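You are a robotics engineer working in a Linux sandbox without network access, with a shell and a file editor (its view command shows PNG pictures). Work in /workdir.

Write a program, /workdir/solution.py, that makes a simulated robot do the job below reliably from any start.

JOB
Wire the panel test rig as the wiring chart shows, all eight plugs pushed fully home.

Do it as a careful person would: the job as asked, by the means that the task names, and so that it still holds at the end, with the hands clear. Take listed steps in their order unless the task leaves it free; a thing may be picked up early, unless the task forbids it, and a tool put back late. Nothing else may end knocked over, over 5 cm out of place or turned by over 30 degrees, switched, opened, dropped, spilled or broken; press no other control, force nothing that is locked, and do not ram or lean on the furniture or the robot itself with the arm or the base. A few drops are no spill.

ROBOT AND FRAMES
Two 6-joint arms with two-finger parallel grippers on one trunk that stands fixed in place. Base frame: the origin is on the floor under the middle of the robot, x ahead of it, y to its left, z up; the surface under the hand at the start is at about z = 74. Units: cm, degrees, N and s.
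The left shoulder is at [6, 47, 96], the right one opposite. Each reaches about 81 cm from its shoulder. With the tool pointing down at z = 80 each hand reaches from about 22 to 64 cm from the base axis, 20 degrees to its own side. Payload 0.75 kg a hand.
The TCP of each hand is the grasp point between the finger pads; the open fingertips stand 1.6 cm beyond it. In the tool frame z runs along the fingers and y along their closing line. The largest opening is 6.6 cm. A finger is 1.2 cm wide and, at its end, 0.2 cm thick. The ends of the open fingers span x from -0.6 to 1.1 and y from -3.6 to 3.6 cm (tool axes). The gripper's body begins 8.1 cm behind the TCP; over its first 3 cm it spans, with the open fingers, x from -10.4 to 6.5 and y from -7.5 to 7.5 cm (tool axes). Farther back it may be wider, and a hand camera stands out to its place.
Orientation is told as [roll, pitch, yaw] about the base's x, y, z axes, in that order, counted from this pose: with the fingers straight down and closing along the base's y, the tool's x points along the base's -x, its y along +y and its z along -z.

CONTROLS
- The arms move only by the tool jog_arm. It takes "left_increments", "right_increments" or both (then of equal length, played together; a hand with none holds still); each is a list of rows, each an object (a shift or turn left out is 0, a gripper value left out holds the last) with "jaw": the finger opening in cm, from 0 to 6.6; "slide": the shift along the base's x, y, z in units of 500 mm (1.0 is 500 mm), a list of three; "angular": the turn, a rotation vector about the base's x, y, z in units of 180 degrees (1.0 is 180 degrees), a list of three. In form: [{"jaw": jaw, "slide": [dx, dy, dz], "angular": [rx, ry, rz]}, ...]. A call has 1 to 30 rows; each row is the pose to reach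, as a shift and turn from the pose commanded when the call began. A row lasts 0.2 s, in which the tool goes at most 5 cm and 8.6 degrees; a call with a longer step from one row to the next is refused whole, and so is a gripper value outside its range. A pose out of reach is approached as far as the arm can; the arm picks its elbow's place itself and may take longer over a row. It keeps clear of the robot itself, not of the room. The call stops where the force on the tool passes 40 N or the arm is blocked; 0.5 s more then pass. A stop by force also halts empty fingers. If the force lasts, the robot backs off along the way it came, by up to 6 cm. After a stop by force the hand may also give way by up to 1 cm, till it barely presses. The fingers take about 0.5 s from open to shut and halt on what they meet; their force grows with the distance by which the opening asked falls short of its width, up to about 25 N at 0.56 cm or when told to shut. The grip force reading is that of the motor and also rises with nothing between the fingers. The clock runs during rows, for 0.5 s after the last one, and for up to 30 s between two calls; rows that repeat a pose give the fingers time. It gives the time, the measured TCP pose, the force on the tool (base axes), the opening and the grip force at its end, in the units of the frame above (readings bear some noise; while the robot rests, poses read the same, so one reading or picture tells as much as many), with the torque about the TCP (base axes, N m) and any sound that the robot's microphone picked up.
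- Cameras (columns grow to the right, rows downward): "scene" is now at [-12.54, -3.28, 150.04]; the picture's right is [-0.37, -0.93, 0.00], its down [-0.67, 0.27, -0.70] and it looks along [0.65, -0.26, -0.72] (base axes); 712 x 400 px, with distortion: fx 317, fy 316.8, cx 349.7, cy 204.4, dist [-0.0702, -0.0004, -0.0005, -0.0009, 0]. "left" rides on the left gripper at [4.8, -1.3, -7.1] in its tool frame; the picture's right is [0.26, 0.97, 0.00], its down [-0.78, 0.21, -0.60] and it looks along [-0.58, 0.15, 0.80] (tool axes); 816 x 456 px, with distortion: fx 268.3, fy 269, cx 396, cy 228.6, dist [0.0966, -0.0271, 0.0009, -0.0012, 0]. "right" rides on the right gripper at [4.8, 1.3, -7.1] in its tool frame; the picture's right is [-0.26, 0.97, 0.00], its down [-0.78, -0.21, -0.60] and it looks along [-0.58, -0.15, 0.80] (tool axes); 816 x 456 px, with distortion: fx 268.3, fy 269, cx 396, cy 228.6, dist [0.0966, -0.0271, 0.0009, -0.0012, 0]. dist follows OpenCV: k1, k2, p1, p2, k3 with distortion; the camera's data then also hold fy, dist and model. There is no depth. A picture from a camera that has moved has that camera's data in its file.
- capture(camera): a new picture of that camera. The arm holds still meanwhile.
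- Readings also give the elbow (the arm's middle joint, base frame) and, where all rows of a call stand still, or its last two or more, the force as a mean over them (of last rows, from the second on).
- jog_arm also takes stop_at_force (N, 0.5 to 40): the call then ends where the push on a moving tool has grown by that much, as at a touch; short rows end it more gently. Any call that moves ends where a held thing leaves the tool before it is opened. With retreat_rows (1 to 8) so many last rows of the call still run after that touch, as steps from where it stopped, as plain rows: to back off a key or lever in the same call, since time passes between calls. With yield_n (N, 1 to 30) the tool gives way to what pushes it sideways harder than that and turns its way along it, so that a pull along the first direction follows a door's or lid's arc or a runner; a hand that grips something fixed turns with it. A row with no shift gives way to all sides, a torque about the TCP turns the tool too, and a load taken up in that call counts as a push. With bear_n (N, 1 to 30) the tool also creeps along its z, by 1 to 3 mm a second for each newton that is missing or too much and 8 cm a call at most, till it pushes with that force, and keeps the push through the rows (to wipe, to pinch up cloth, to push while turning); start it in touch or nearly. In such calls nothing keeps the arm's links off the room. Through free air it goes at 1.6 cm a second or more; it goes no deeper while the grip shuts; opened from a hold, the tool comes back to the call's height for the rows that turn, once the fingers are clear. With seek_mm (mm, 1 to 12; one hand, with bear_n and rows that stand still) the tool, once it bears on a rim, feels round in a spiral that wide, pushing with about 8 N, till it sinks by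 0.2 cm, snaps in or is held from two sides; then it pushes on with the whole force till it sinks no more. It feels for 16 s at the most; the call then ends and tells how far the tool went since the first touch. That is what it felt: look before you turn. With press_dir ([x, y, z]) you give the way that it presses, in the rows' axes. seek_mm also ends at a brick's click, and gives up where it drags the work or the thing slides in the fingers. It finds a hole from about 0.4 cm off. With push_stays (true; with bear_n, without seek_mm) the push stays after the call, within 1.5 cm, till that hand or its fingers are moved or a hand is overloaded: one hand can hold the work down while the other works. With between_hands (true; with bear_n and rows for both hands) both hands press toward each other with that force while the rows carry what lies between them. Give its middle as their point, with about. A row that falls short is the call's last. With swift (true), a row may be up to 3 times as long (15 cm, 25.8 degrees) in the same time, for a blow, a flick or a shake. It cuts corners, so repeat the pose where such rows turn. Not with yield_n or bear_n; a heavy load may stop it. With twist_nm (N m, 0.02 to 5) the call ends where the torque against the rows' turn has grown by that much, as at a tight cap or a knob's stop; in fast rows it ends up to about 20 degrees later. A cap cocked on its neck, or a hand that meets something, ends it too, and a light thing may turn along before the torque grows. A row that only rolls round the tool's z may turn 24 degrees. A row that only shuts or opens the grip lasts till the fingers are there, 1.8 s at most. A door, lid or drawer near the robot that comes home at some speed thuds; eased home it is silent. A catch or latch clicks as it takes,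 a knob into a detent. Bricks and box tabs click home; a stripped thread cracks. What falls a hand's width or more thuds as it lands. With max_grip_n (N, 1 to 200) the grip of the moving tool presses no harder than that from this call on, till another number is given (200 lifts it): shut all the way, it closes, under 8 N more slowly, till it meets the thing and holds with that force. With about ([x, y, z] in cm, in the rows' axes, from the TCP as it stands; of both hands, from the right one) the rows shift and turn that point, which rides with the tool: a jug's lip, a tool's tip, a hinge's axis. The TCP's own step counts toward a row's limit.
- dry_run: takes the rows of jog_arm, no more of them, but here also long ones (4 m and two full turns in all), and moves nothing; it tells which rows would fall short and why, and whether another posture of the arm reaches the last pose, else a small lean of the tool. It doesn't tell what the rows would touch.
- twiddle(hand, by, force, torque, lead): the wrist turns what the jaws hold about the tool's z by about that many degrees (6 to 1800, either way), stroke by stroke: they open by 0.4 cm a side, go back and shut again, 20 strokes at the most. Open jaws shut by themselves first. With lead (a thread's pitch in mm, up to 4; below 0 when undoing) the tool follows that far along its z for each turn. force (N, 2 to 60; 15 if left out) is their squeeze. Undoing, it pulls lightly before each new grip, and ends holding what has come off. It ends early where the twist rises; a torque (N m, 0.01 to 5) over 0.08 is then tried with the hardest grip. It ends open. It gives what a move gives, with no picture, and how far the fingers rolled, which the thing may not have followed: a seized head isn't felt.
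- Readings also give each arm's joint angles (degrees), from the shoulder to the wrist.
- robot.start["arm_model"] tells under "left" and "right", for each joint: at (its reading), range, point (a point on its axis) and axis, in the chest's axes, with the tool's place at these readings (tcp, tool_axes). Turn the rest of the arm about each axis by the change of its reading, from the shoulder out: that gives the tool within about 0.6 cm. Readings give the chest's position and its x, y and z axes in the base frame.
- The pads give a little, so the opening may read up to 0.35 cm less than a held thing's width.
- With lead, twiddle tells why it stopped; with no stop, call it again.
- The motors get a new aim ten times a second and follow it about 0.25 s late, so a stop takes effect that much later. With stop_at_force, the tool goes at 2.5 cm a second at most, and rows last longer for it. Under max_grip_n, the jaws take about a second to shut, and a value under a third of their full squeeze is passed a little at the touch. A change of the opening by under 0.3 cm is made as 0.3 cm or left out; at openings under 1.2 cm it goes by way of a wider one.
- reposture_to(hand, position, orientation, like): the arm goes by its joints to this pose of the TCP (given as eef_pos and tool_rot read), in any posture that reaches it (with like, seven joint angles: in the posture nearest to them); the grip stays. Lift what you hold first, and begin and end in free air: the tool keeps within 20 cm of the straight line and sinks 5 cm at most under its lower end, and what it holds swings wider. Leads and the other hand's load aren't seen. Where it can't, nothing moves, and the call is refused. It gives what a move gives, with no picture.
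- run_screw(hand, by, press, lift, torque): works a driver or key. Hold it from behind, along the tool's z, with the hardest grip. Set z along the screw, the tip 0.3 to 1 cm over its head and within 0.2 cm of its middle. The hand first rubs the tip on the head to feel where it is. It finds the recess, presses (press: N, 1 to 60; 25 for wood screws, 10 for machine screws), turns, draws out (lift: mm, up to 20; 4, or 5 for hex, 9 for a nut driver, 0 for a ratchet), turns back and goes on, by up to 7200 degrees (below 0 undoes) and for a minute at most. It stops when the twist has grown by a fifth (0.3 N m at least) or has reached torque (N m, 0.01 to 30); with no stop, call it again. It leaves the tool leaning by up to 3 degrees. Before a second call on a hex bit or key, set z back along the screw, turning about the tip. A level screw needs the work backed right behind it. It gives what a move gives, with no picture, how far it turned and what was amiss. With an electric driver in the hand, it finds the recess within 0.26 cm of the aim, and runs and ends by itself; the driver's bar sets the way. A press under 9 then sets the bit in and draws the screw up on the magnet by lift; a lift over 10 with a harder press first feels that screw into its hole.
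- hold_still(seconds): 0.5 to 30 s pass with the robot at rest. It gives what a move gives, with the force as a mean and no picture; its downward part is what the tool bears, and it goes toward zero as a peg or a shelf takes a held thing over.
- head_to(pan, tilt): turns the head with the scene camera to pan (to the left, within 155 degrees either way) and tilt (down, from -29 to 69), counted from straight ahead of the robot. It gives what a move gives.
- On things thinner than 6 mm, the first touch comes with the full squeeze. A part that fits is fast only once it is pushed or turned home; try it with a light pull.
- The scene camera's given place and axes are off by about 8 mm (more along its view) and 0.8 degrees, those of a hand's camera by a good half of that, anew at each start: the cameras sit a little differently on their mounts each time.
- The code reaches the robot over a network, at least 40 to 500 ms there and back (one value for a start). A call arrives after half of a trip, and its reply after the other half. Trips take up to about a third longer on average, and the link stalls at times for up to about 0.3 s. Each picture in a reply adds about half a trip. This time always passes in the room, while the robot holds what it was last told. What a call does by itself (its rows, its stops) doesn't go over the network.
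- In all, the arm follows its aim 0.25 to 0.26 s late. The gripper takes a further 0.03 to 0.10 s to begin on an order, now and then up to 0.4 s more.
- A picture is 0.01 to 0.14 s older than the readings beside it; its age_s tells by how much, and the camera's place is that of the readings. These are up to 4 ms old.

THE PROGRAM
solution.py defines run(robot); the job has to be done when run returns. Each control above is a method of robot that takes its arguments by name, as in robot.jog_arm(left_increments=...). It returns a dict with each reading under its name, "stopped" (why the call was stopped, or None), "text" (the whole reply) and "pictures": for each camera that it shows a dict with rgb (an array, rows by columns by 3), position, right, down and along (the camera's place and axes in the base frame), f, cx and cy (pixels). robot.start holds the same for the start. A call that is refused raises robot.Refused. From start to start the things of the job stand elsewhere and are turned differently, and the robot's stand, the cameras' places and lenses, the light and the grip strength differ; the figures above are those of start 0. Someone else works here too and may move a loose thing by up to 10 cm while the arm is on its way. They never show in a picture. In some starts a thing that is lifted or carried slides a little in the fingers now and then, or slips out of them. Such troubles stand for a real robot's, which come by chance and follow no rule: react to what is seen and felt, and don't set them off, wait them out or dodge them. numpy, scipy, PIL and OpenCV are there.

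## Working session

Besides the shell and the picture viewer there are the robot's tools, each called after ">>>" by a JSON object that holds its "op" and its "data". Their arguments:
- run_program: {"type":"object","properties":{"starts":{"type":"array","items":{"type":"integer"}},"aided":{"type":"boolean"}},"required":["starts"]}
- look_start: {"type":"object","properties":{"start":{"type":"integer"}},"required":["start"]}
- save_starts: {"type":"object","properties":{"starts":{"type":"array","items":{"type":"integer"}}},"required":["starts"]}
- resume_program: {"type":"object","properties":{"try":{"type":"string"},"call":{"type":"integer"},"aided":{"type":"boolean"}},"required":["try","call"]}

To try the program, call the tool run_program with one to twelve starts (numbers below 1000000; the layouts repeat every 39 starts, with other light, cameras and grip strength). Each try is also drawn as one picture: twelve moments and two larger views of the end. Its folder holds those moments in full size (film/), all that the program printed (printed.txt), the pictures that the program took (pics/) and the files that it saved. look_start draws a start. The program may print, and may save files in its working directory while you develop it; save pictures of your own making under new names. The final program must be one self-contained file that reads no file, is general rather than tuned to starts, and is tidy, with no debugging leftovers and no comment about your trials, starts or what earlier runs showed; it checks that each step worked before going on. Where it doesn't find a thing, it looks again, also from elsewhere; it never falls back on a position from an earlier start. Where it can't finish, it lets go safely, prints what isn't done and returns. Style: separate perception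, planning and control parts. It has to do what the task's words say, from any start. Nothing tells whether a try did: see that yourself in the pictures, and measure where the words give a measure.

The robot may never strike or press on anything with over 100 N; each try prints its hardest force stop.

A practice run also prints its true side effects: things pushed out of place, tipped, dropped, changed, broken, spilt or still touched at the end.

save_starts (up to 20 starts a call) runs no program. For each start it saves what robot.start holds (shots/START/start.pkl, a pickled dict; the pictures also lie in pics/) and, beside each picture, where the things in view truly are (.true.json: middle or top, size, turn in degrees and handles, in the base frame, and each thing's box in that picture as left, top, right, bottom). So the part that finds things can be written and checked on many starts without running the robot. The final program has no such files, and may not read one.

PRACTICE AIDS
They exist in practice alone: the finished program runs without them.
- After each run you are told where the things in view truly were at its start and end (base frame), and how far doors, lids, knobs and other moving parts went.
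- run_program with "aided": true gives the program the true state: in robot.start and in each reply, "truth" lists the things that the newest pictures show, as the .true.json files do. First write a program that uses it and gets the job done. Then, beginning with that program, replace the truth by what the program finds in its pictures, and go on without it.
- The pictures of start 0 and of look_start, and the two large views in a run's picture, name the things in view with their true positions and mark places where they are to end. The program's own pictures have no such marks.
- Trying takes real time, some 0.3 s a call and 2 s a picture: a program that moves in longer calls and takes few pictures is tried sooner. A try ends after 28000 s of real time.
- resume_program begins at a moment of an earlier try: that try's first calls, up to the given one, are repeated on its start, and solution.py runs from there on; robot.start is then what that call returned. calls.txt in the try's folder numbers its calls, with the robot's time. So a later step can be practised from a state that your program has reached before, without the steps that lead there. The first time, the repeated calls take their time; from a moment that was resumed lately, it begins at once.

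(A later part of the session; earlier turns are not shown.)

View /workdir/view/scenes0.png

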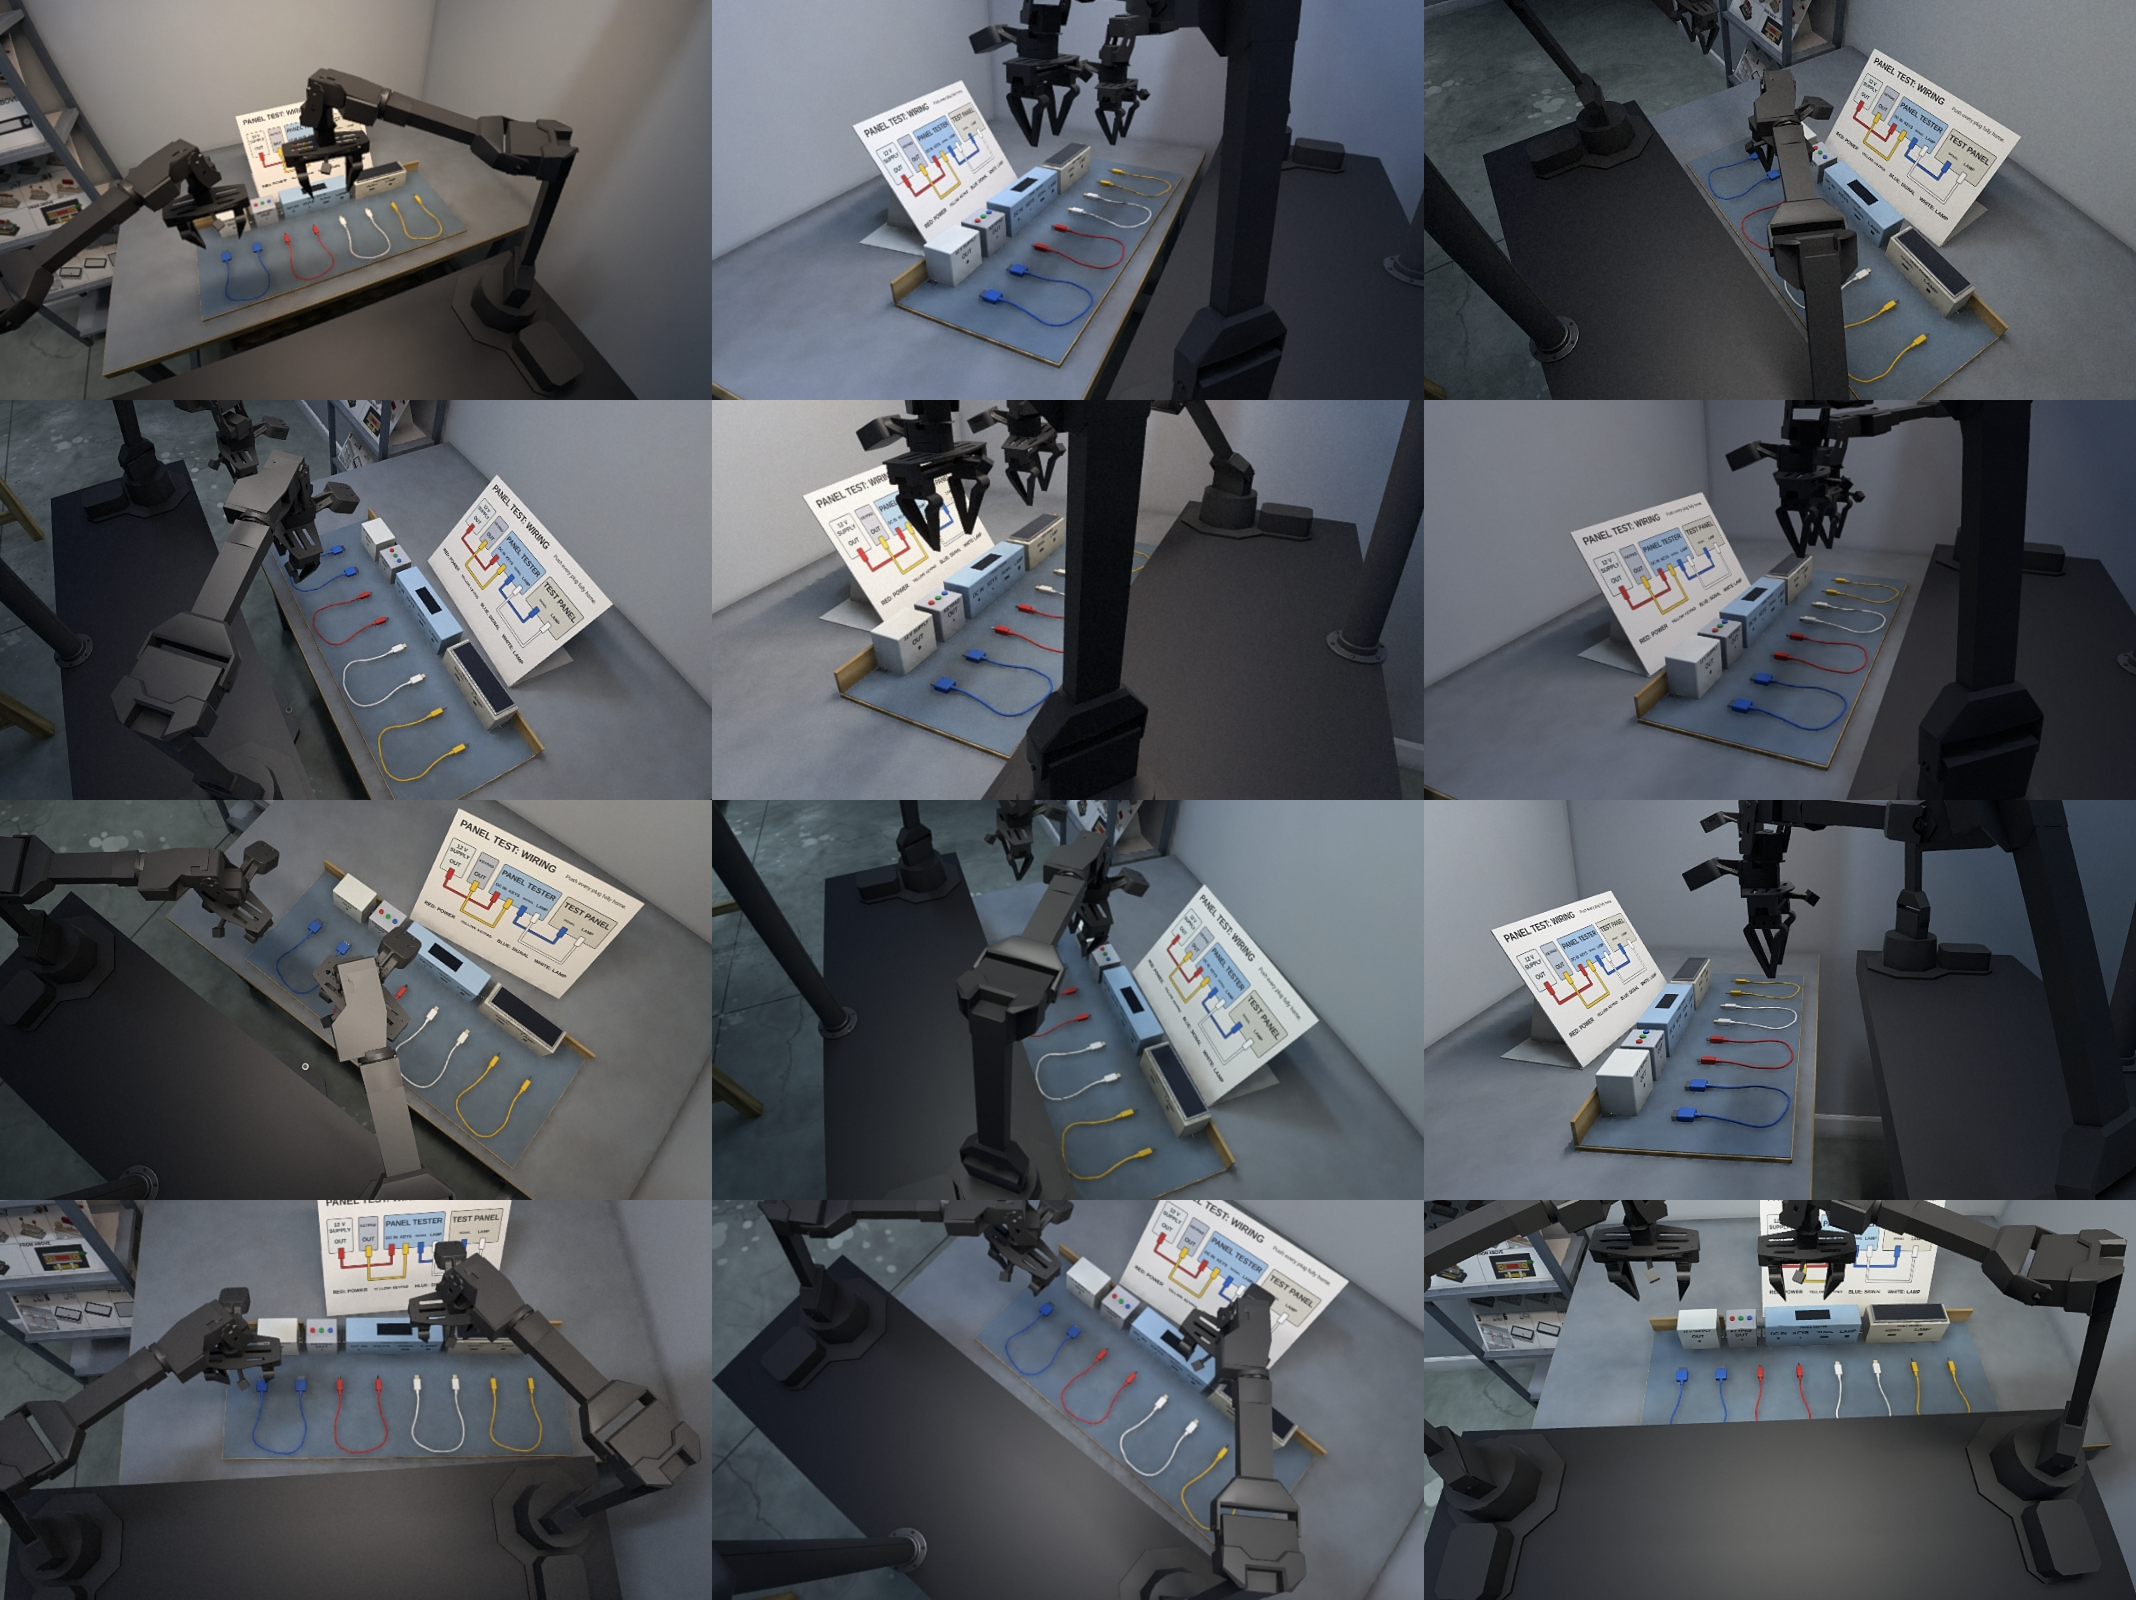

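View /workdir/view/scenes12.png

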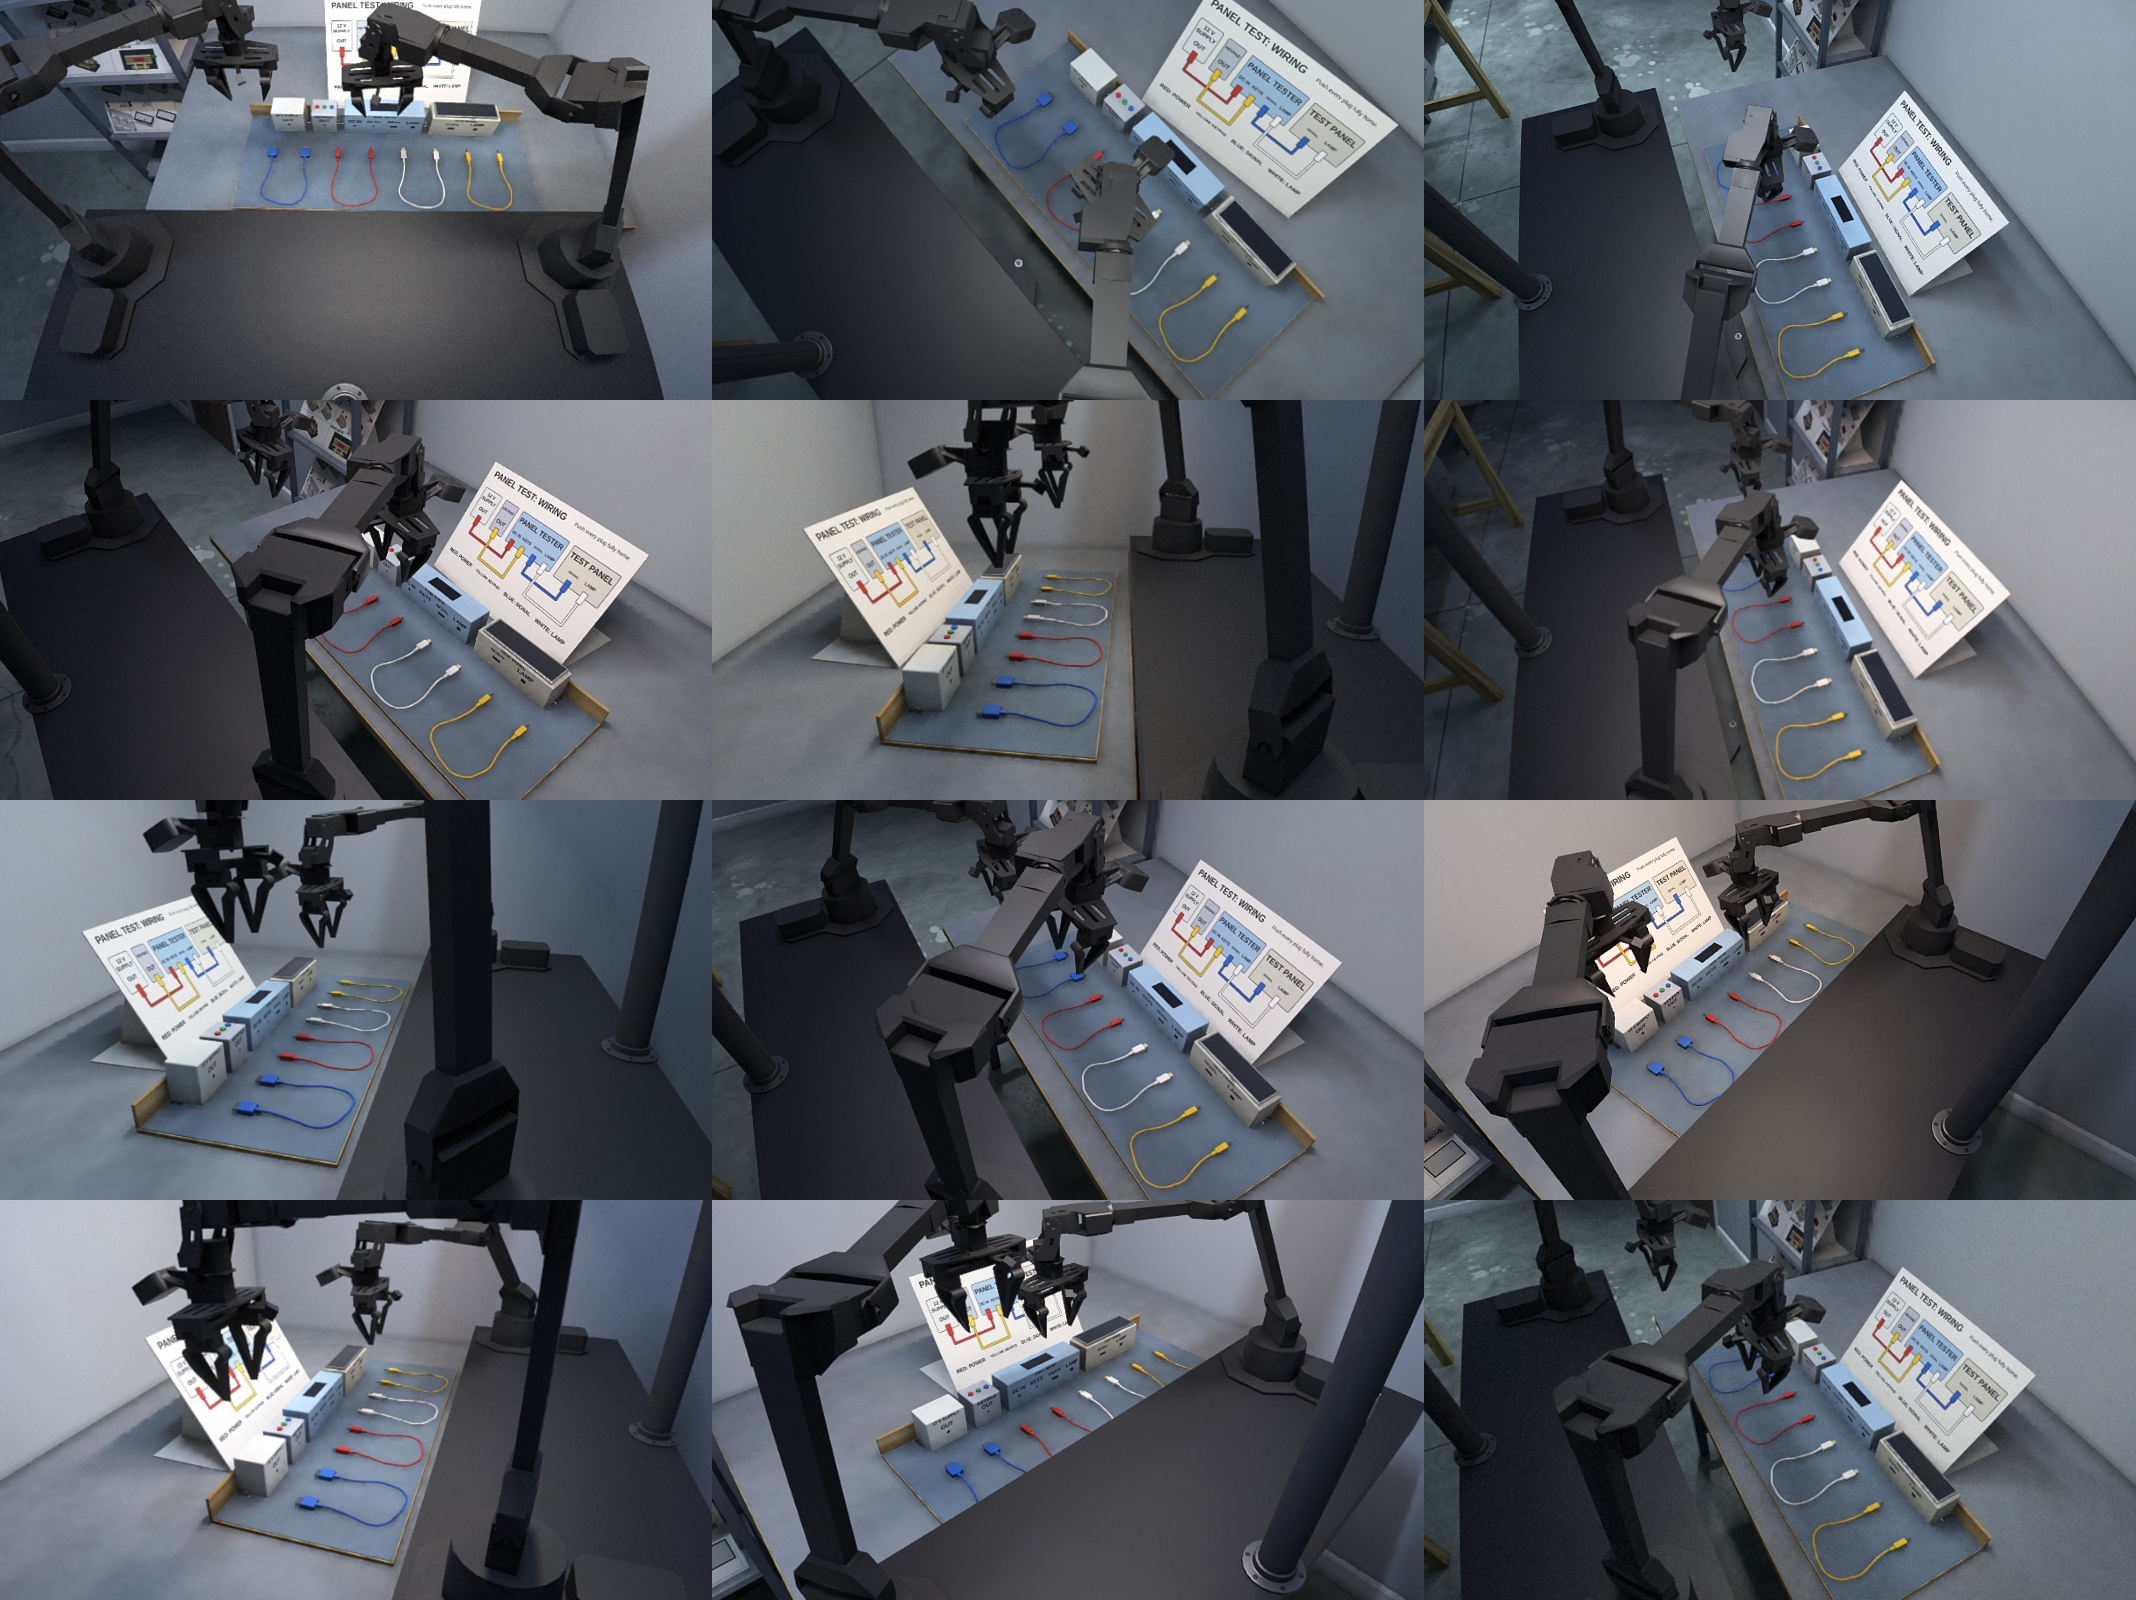

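```bash
cd /workdir; cat > dev/base.py <<'E'
import numpy as np, pickle, time
from scipy.spatial.transform import Rotation as Rot
DOWN=np.diag([-1.,1.,-1.])
def rpy(r): return Rot.from_euler('xyz',r,degrees=True).as_matrix()@DOWN
class B:
    def __init__(s,robot):
        s.r=robot; s.last=robot.start; s.log=[]
    def note(s,tag,o):
        s.last={**s.last,**o}
        s.log.append((tag,{k:(v if k!='pictures' else {c:{a:b for a,b in p.items() if a!='rgb'} for c,p in v.items()}) for k,v in o.items()}))
        return o
    def pose(s,h): return np.array(s.last[h+'_eef_pos']),rpy(s.last[h+'_tool_rot'])
    def rel(s,h,d,rv=(0,0,0),jaw=None,step=3.,hold=1,**kw):
        d=np.array(d,float); rv=np.array(rv,float)
        n=int(max(1,np.ceil(np.linalg.norm(d)/step),np.ceil(np.linalg.norm(rv)/7.)))
        rows=[]
        for i in list(range(1,n+1))+[n]*hold:
            r={'slide':list(d*i/n/50),'angular':list(rv*i/n/180)}
            if jaw is not None: r['jaw']=jaw
            rows.append(r)
        return s.note('jog',s.r.jog_arm(**{h+'_increments':rows[:30]},**kw))
    def goto(s,h,p,R,it=1,**kw):
        for _ in range(it):
            p0,R0=s.pose(h)
            o=s.rel(h,np.array(p)-p0,Rot.from_matrix(R@R0.T).as_rotvec(degrees=True),**kw)
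        return o
    def cap(s,c): return s.note('cap',s.r.capture(camera=c))
    def save(s): pickle.dump(s.log,open('log.pkl','wb'))
E
cat > dev/e1.py <<'E'
def run(robot):
    b=B(robot)
    rig=[t for t in robot.start['truth'] if 'rig' in t['name']][0]
    cx,cy=rig['centre'][:2]
    print(robot.start.keys())
    o=b.goto('left',[30,35,100],rpy([0,0,0])); print(o['text'],o['pictures'].keys(),o.keys())
    for y in [-22,-12,-4,4,12,22]:
        o=b.goto('right',[cx+5,cy+y,82],rpy([0,-25,0]),it=2); print(o['text'])
        o=b.cap('right')
    print(o['text'],o.get('truth'))
    b.rel('right',[0,0,5])
    for y in [27,9,-9,-27]:
        o=b.goto('right',[cx+1,cy+y+4.5,79],rpy([0,0,0]),it=2); print(o['text'])
        o=b.cap('right')
    b.save()
E
cat dev/base.py dev/e1.py > solution.py
```

```text
(no output)
```

>>> {"op": "run_program", "data": {"starts": [0], "aided": true}}

```text
start 0: the program ran to its end; ended at 34 s after 32 calls; force stops 0; side effects: none; picture: runs/004_start0/film.png
truly, at the start (base frame, cm): blue signal lead middle [40.0, 5.8, 75.3]; blue plug middle [50.2, 10.2, 75.6], turned -90.0 degrees; blue plug middle [50.2, 1.2, 75.6], turned -90.0 degrees; red power lead middle [40.0, -12.3, 75.3]; red plug middle [50.2, -7.8, 75.6], turned -90.0 degrees; red plug middle [50.2, -16.8, 75.6], turned -90.0 degrees; white lamp lead middle [40.0, -30.2, 75.3]; white plug middle [50.1, -25.8, 75.6], turned -90.0 degrees; white plug middle [50.1, -34.8, 75.6], turned -90.0 degrees; yellow keypad lead middle [39.9, -48.2, 75.3]; yellow plug middle [50.4, -43.8, 75.6], turned -90.0 degrees; yellow plug middle [50.4, -52.8, 75.6], turned -90.0 degrees; panel test rig middle [49.1, -21.3, 78.3], turned -90.0 degrees
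truly, at the end (base frame, cm): blue signal lead middle [40.0, 5.8, 75.3]; blue plug middle [50.2, 10.2, 75.6], turned -90.0 degrees; blue plug middle [50.2, 1.2, 75.6], turned -90.0 degrees; red power lead middle [40.0, -12.3, 75.3]; red plug middle [50.2, -7.8, 75.6], turned -90.0 degrees; red plug middle [50.2, -16.8, 75.6], turned -90.0 degrees; white lamp lead middle [40.0, -30.2, 75.3]; white plug middle [50.1, -25.8, 75.6], turned -90.0 degrees; white plug middle [50.1, -34.8, 75.6], turned -90.0 degrees; yellow keypad lead middle [39.9, -48.2, 75.3]; yellow plug middle [50.4, -43.8, 75.6], turned -90.0 degrees; yellow plug middle [50.4, -52.8, 75.6], turned -90.0 degrees; panel test rig middle [49.1, -21.3, 78.3], turned -90.0 degrees; wiring chart middle [78.2, -24.2, 87.3], turned -88.0 degrees
(1 is at the shoulder); short by 2.6 cm and 5.0 degrees)
right joints allow a turn about the tool's z of: [120.0, -220.0]
chest position: [-0.01, 0.01, 96.01]
chest axes: [[1.0, 0.0, 0.0], [0.0, 1.0, 0.0], [0.0, 0.0, 1.0]]
head pan, tilt: [-21.9, 45.8]
time: 26.9
left_eef_pos: [29.86, 34.86, 100.68]
left_tool_rot: [-0.8, 0.0, 0.1]
left_force: [1.7, -1.4, 1.0]
left_moment: [0.03, -0.02, 0.02]
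left_finger_gap: 6.6
left_grip_force: 0.0
left_joint angles: [26.4, -16.4, 0.0, 117.6, 0.7, 78.6, 26.2]
left_elbow: [3.5, 48.2, 126.51]
right_eef_pos: [49.91, -7.76, 79.5]
right_tool_rot: [0.0, 0.3, 0.2]
right_force: [-6.9, -6.3, -0.3]
right_moment: [0.01, -0.03, -0.05]
right_finger_gap: 6.6
right_grip_force: 0.0
right_joint angles: [41.7, 62.7, 0.0, 36.8, 0.2, 80.7, 41.4]
right_elbow: [27.88, -27.39, 104.39]
right joints allow a turn about the tool's z of: [130.0, -210.0]
chest position: [-0.01, 0.01, 96.01]
chest axes: [[1.0, 0.0, 0.0], [0.0, 1.0, 0.0], [0.0, 0.0, 1.0]]
head pan, tilt: [-21.9, 45.8]
time: 30.4
left_eef_pos: [29.85, 34.87, 100.68]
left_tool_rot: [-0.8, 0.0, 0.1]
left_force: [0.8, -0.9, 0.1]
left_moment: [0.05, 0.0, 0.06]
left_finger_gap: 6.6
left_grip_force: 0.1
left_joint angles: [26.3, -16.4, 0.0, 117.6, 0.7, 78.6, 26.2]
left_elbow: [3.5, 48.2, 126.51]
right_eef_pos: [50.14, -25.92, 78.99]
right_tool_rot: [0.2, 0.1, 0.1]
right_force: [7.6, 3.4, -2.9]
right_moment: [0.01, 0.07, -0.01]
right_finger_gap: 6.6
right_grip_force: 0.0
right_joint angles: [25.4, 39.7, 0.0, 83.3, 0.2, 57.1, 25.1]
right_elbow: [27.4, -36.79, 115.28]
right joints allow a turn about the tool's z of: [150.0, -200.0]
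chest position: [-0.01, 0.01, 96.01]
chest axes: [[1.0, 0.0, 0.0], [0.0, 1.0, 0.0], [0.0, 0.0, 1.0]]
head pan, tilt: [-21.9, 45.8]
time: 33.7
left_eef_pos: [29.85, 34.88, 100.69]
left_tool_rot: [-0.8, 0.0, 0.1]
left_force: [1.2, -1.4, -0.4]
left_moment: [0.01, 0.02, 0.02]
left_finger_gap: 6.6
left_grip_force: 0.0
left_joint angles: [26.3, -16.5, 0.0, 117.6, 0.7, 78.6, 26.2]
left_elbow: [3.5, 48.2, 126.51]
right_eef_pos: [50.06, -43.85, 79.33]
right_tool_rot: [0.0, -0.3, 0.3]
right_force: [2.7, -0.6, -0.4]
right_moment: [0.02, 0.09, 0.03]
right_finger_gap: 6.6
right_grip_force: 0.1
right_joint angles: [4.1, 31.8, 0.0, 97.6, -0.1, 50.3, 3.9]
right_elbow: [26.81, -45.52, 118.3]
right joints allow a turn about the tool's z of: [170.0, -180.0]
chest position: [-0.01, 0.01, 96.01]
chest axes: [[1.0, 0.0, 0.0], [0.0, 1.0, 0.0], [0.0, 0.0, 1.0]]
head pan, tilt: [-21.9, 45.8]
```

```bash
cd /workdir; ls runs/004_start0 runs/004_start0/pics runs/004_start0/film; cat runs/004_start0/calls.txt; head -150 runs/004_start0/printed.txt | cut -c1-600
```

```text
runs/004_start0:
calls.txt
film
film.png
log.pkl
pics
printed.txt
solution.py

runs/004_start0/film:
00_0s.png
01_7s.png
02_7s.png
03_12s.png
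04_12s.png
05_18s.png
06_18s.png
07_23s.png
08_23s.png
09_29s.png
10_29s.png
11_34s.png

runs/004_start0/pics:
000_left.json
000_left.png
000_right.json
000_right.png
000_scene.json
000_scene.png
005_right.json
005_right.png
008_right.json
008_right.png
012_right.json
012_right.png
015_right.json
015_right.png
019_right.json
019_right.png
022_right.json
022_right.png
027_right.json
027_right.png
030_right.json
030_right.png
034_right.json
034_right.png
037_right.json
037_right.png
1 2.8 s jog_arm
2 6.7 s jog_arm
3 7.7 s jog_arm
4 7.8 s capture
5 9.5 s jog_arm
6 10.6 s jog_arm
7 10.7 s capture
8 12.2 s jog_arm
9 13.2 s jog_arm
10 13.4 s capture
11 14.9 s jog_arm
12 15.9 s jog_arm
13 16.1 s capture
14 17.6 s jog_arm
15 18.6 s jog_arm
16 18.7 s capture
17 20.2 s jog_arm
18 21.1 s jog_arm
19 21.2 s capture
20 22.4 s jog_arm
21 23.2 s jog_arm
22 24.0 s jog_arm
23 24.2 s capture
24 25.9 s jog_arm
25 26.9 s jog_arm
26 27.1 s capture
27 29.4 s jog_arm
28 30.4 s jog_arm
29 30.5 s capture
30 32.7 s jog_arm
31 33.7 s jog_arm
32 33.8 s capture
dict_keys(['stopped', 'text', 'time', 'left_eef_pos', 'left_tool_rot', 'left_force', 'left_moment', 'left_finger_gap', 'left_grip_force', 'left_joint angles', 'left_elbow', 'right_eef_pos', 'right_tool_rot', 'right_force', 'right_moment', 'right_finger_gap', 'right_grip_force', 'right_joint angles', 'right_elbow', 'chest position', 'chest axes', 'head pan, tilt', 'truth', 'pictures', 'arm_model'])
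time: 2.8
left_eef_pos: [30.0, 34.76, 100.72]
left_tool_rot: [-0.7, 0.0, 0.1]
left_force: [3.8, -3.1, 1.9]
left_moment: [0.05, 0.07, 0.08]
left_finger_gap: 6.6
left_grip_force: 0.1
left_joint angles: [26.6, -16.1, 0.0, 117.2, 0.7, 78.6, 26.5]
left_elbow: [3.7, 48.2, 126.49]
right_eef_pos: [31.42, -16.22, 109.17]
right_tool_rot: [-1.0, 0.8, 0.3]
right_force: [-1.4, -2.7, -1.6]
right_moment: [0.07, 0.01, 0.02]
right_finger_gap: 6.6
right_grip_force: 0.0
right_joint angles: [50.5, 9.3, 0.0, 72.1, 0.0, 99.9, 50.1]
right_elbow: [12.79, -38.69, 124.59]
left joints allow a turn about the tool's z of: [200.0, -140.0]
chest position: [-0.01, 0.01, 96.01]
chest axes: [[1.0, 0.0, 0.0], [0.0, 1.0, 0.0], [0.0, 0.0, 1.0]]
head pan, tilt: [-21.9, 45.8] dict_keys([]) dict_keys(['stopped', 'text', 'time', 'left_eef_pos', 'left_tool_rot', 'left_force', 'left_moment', 'left_finger_gap', 'left_grip_force', 'left_joint angles', 'left_elbow', 'right_eef_pos', 'right_tool_rot', 'right_force', 'right_moment', 'right_finger_gap', 'right_grip_force', 'right_joint angles', 'right_elbow', "left joints allow a turn about the tool's z of", 'chest position', 'chest axes', 'head pan, tilt', 'truth', 'pictures'])
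time: 7.7
left_eef_pos: [29.96, 34.8, 100.71]
left_tool_rot: [-0.7, 0.0, 0.0]
left_force: [3.6, -2.4, 0.3]
left_moment: [0.03, 0.01, 0.06]
left_finger_gap: 6.6
left_grip_force: 0.2
left_joint angles: [26.5, -16.2, 0.0, 117.4, 0.7, 78.6, 26.3]
left_elbow: [3.61, 48.21, 126.5]
right_eef_pos: [54.15, -43.55, 82.01]
right_tool_rot: [0.1, -25.1, 0.1]
right_force: [-6.2, -1.5, 1.1]
right_moment: [0.02, -0.02, 0.04]
right_finger_gap: 6.6
right_grip_force: 0.0
right_joint angles: [4.9, 24.9, 0.0, 108.5, -5.2, 21.7, 9.2]
right_elbow: [23.99, -45.5, 120.69]
right joints allow a turn about the tool's z of: [160.0, -180.0]
chest position: [-0.01, 0.01, 96.01]
chest axes: [[1.0, 0.0, 0.0], [0.0, 1.0, 0.0], [0.0, 0.0, 1.0]]
head pan, tilt: [-21.9, 45.8]
time: 10.6
left_eef_pos: [29.94, 34.82, 100.7]
left_tool_rot: [-0.7, 0.0, 0.0]
left_force: [2.6, -2.8, 0.9]
left_moment: [0.05, 0.01, 0.08]
left_finger_gap: 6.6
left_grip_force: 0.1
left_joint angles: [26.4, -16.3, 0.0, 117.4, 0.7, 78.6, 26.3]
left_elbow: [3.61, 48.21, 126.5]
right_eef_pos: [54.15, -33.27, 81.91]
right_tool_rot: [-0.4, -25.1, 0.3]
right_force: [-5.0, -2.8, 0.1]
right_moment: [-0.04, -0.04, 0.13]
right_finger_gap: 6.6
right_grip_force: 0.1
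right_joint angles: [19.2, 28.1, 0.0, 102.9, -18.6, 26.5, 34.0]
right_elbow: [24.3, -40.59, 119.7]
right joints allow a turn about the tool's z of: [140.0, -210.0]
chest position: [-0.01, 0.01, 96.01]
chest axes: [[1.0, 0.0, 0.0], [0.0, 1.0, 0.0], [0.0, 0.0, 1.0]]
head pan, tilt: [-21.9, 45.8]
time: 13.2
left_eef_pos: [29.92, 34.84, 100.69]
left_tool_rot: [-0.7, 0.0, 0.0]
left_force: [2.0, -2.8, 0.4]
left_moment: [0.02, 0.01, 0.06]
left_finger_gap: 6.6
left_grip_force: 0.0
left_joint angles: [26.4, -16.3, 0.0, 117.5, 0.7, 78.6, 26.3]
left_elbow: [3.61, 48.21, 126.5]
right_eef_pos: [54.22, -25.34, 82.04]
right_tool_rot: [-0.1, -25.2, -0.1]
right_force: [-3.1, -2.4, 1.6]
right_moment: [-0.08, 0.05, 0.07]
right_finger_gap: 6.6
right_grip_force: 0.1
right_joint angles: [28.6, 32.7, 0.0, 94.0, -22.1, 33.0, 45.1]
right_elbow: [24.6, -36.78, 117.98]
right joints allow a turn about the tool's z of: [130.0, -220.0]
chest position: [-0.01, 0.01, 96.01]
chest axes: [[1.0, 0.0, 0.0], [0.0, 1.0, 0.0], [0.0, 0.0, 1.0]]
head pan, tilt: [-21.9, 45.8]
time: 15.9
left_eef_pos: [29.91, 34.85, 100.68]
left_tool_rot: [-0.7, 0.0, 0.1]
left_force: [2.1, -1.5, -0.5]
left_moment: [0.04, 0.02, 0.07]
left_finger_gap: 6.6
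left_grip_force: 0.0
left_joint angles: [26.4, -16.3, 0.0, 117.5, 0.7, 78.6, 26.3]
left_elbow: [3.61, 48.21, 126.5]
right_eef_pos: [54.13, -17.39, 81.93]
right_tool_rot: [0.1, -24.8, -0.2]
right_force: [-5.6, -5.5, 1.8]
right_moment: [-0.04, 0.02, 0.02]
right_finger_gap: 6.6
right_grip_force: 0.1
right_joint angles: [36.7, 39.7, 0.0, 80.8, -22.2, 41.4, 51.3]
right_elbow: [24.99, -32.79, 115.3]
right joints allow a turn about the tool's z of: [120.0, -220.0]
chest position: [-0.01, 0.01, 96.01]
chest axes: [[1.0, 0.0, 0.0], [0.0, 1.0, 0.0], [0.0, 0.0, 1.0]]
head pan, tilt: [-21.9, 45.8]
time: 18.6
left_eef_pos: [29.88, 34.84, 100.68]
left_tool_rot: [-0.8, 0.0, 0.1]
left_force: [1.7, -2.7, 0.6]
left_moment: [0.03, 0.0, 0.07]
left_finger_gap: 6.6
left_grip_force: 0.0
left_joint angles: [26.4, -16.4, 0.0, 117.5, 0.7, 78.6, 26.3]
left_elbow: [3.61, 48.21, 126.5]
right_eef_pos: [54.04, -9.11, 81.98]
right_tool_rot: [-0.1, -25.1, 0.1]
right_force: [-7.2, -5.9, 1.4]
right_moment: [-0.04, -0.08, 0.08]
right_finger_gap: 6.6
right_grip_force: 0.0
right_joint angles: [43.8, 49.9, 0.0, 61.0, -21.7, 52.6, 54.5]
right_elbow: [25.29, -28.5, 110.82]
right joints allow a turn about the tool's z of: [120.0, -230.0]
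chest position: [-0.01, 0.01, 96.01]
chest axes: [[1.0, 0.0, 0.0], [0.0, 1.0, 0.0], [0.0, 0.0, 1.0]]
head pan, tilt: [-21.9, 45.8]
time: 21.1
left_eef_pos: [29.87, 34.85, 100.68]
left_tool_rot: [-0.8, 0.0, 0.1]
left_force: [2.0, -1.0, -0.3]
left_moment: [0.04, 0.04, 0.07]
left_finger_gap: 6.6
left_grip_force: 0.2
left_joint angles: [26.4, -16.4, 0.0, 117.5, 0.7, 78.6, 26.3]
left_elbow: [3.5, 48.2, 126.51]
right_eef_pos: [54.36, -1.68, 81.74]
right_tool_rot: [0.3, -25.3, -0.5]
right_force: [2.4, 3.5, 0.2]
right_moment: [-0.07, 0.01, 0.01]
right_finger_gap: 6.6
right_grip_force: 0.1
right_joint angles: [48.7, 71.2, 0.0, 19.1, -19.5, 73.2, 52.0]
right_elbow: [25.99, -24.19, 99.99]
right hand out of reach, approached as far as the arm can: row 1 (row 1: joint 2 at its end (1 is at the shoulder); short by 2.4 cm and 1.0 degrees)
right joints allow a turn about the tool's z of: [120.0, -220.0]
chest position: [-0.01, 0.01, 96.01]
chest axes: [[1.0, 0.0, 0.0], [0.0, 1.0, 0.0], [0.0, 0.0, 1.0]]
head pan, tilt: [-21.9, 45.8]
taken [{'name': 'blue signal lead', 'centre': [40.0, 5.8, 75.3], 'corners': [[36.3, 10.8, 75.2], [35.6, 1.4, 75.2], [48.0, 1.2, 75.6], [48.0, 10.2, 75.6]], 'top_z': 75.6}, {'name': 'blue plug', 'centre': [50.2, 10.2, 75.6], 'size': [2.6, 1.2, 4.7], 'yaw': -90.0, 'tilt': 90, 'foot_top_z': [75.0, 76.2]}, {'name': 'blue plug', 'centre': [50.2, 1.2, 75.6], 'size': [2.6, 1.2, 4.7], 'yaw': -90.0, 'tilt': 90, 'foot_top_z': [75.0, 76.2]}, {'name': 'red power lead', 'centre': [40.0, -12.3, 75.3], 'corners': [[35.9, -7.5, 75.2], [36.3, -17.3, 75.2], [48.0, -16.8, 75.6], [48.0, -7.8, 75.6]], 'top_z': 75.
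```

View /workdir/runs/004_start0/film.png

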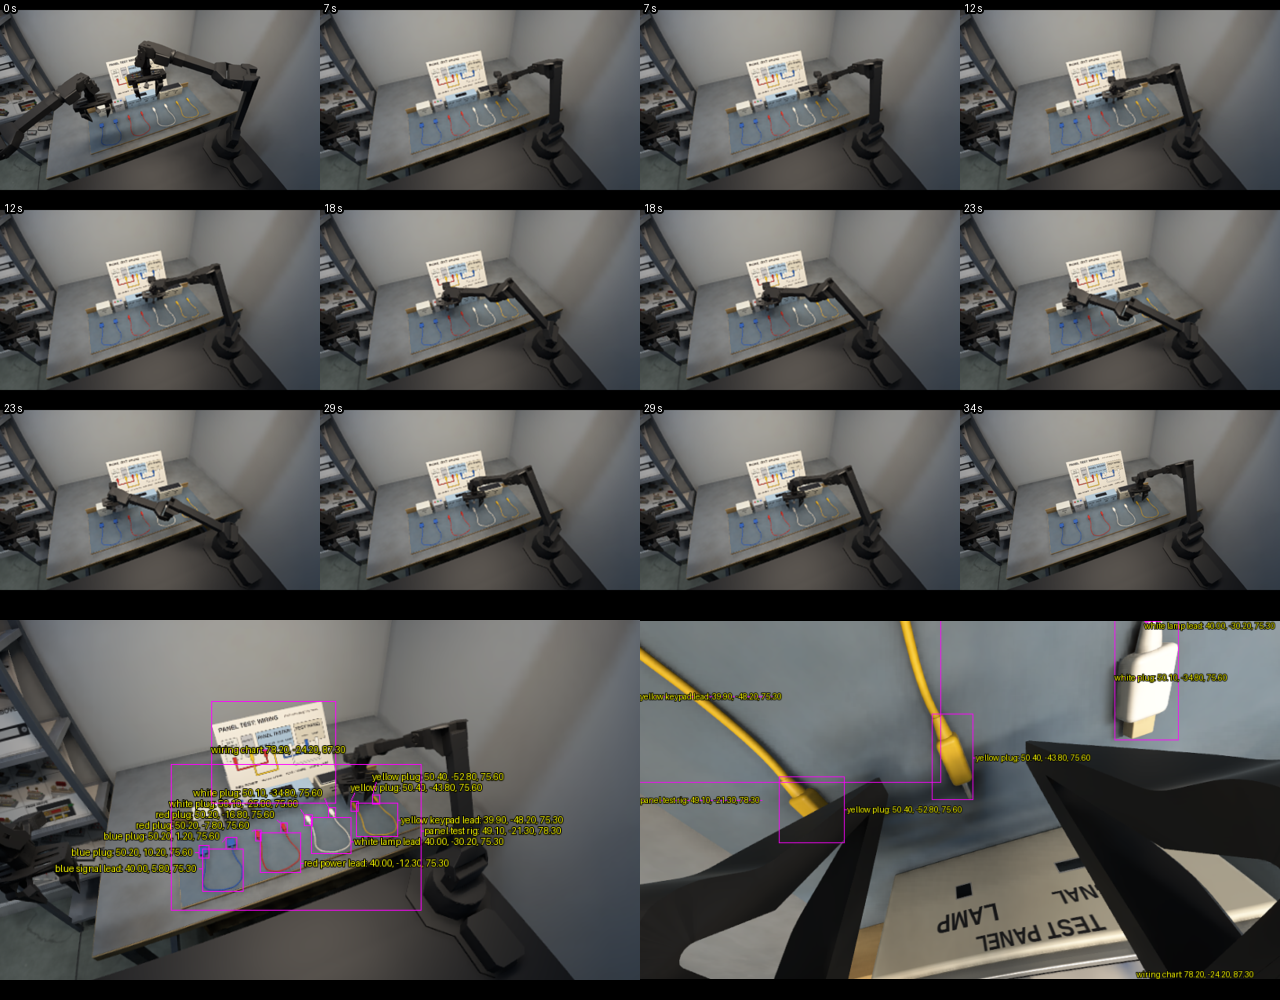

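```bash
cd /workdir; cat > dev/mont.py <<'E'
import sys,glob
from PIL import Image, ImageDraw
def mont(files,out,cols=2,rot=True,scale=1,crop=None):
    ims=[]
    for f in files:
        im=Image.open(f).convert('RGB')
        if rot and 'scene' not in f: im=im.rotate(180)
        if crop: im=im.crop(crop)
        if scale!=1: im=im.resize((int(im.width*scale),int(im.height*scale)),Image.BICUBIC)
        ImageDraw.Draw(im).text((3,3),f.split('/')[-1],fill=(255,0,255))
        ims.append(im)
    w=max(i.width for i in ims);h=max(i.height for i in ims)
    W=Image.new('RGB',(w*cols,h*((len(ims)+cols-1)//cols)))
    for i,im in enumerate(ims): W.paste(im,(w*(i%cols),h*(i//cols)))
    W.save(out)
if __name__=='__main__':
    import argparse
    a=argparse.ArgumentParser();a.add_argument('out');a.add_argument('files',nargs='+');a.add_argument('-c',type=int,default=2);a.add_argument('-s',type=float,default=1);a.add_argument('--crop');a.add_argument('--norot',action='store_true')
    a=a.parse_args()
    mont(a.files,a.out,a.c,not a.norot,a.s,tuple(map(int,a.crop.split(','))) if a.crop else None)
E
python3 dev/mont.py view/a.png $(ls runs/004_start0/pics/0*_right.png | tail -10)
```

```text
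(no output)
```

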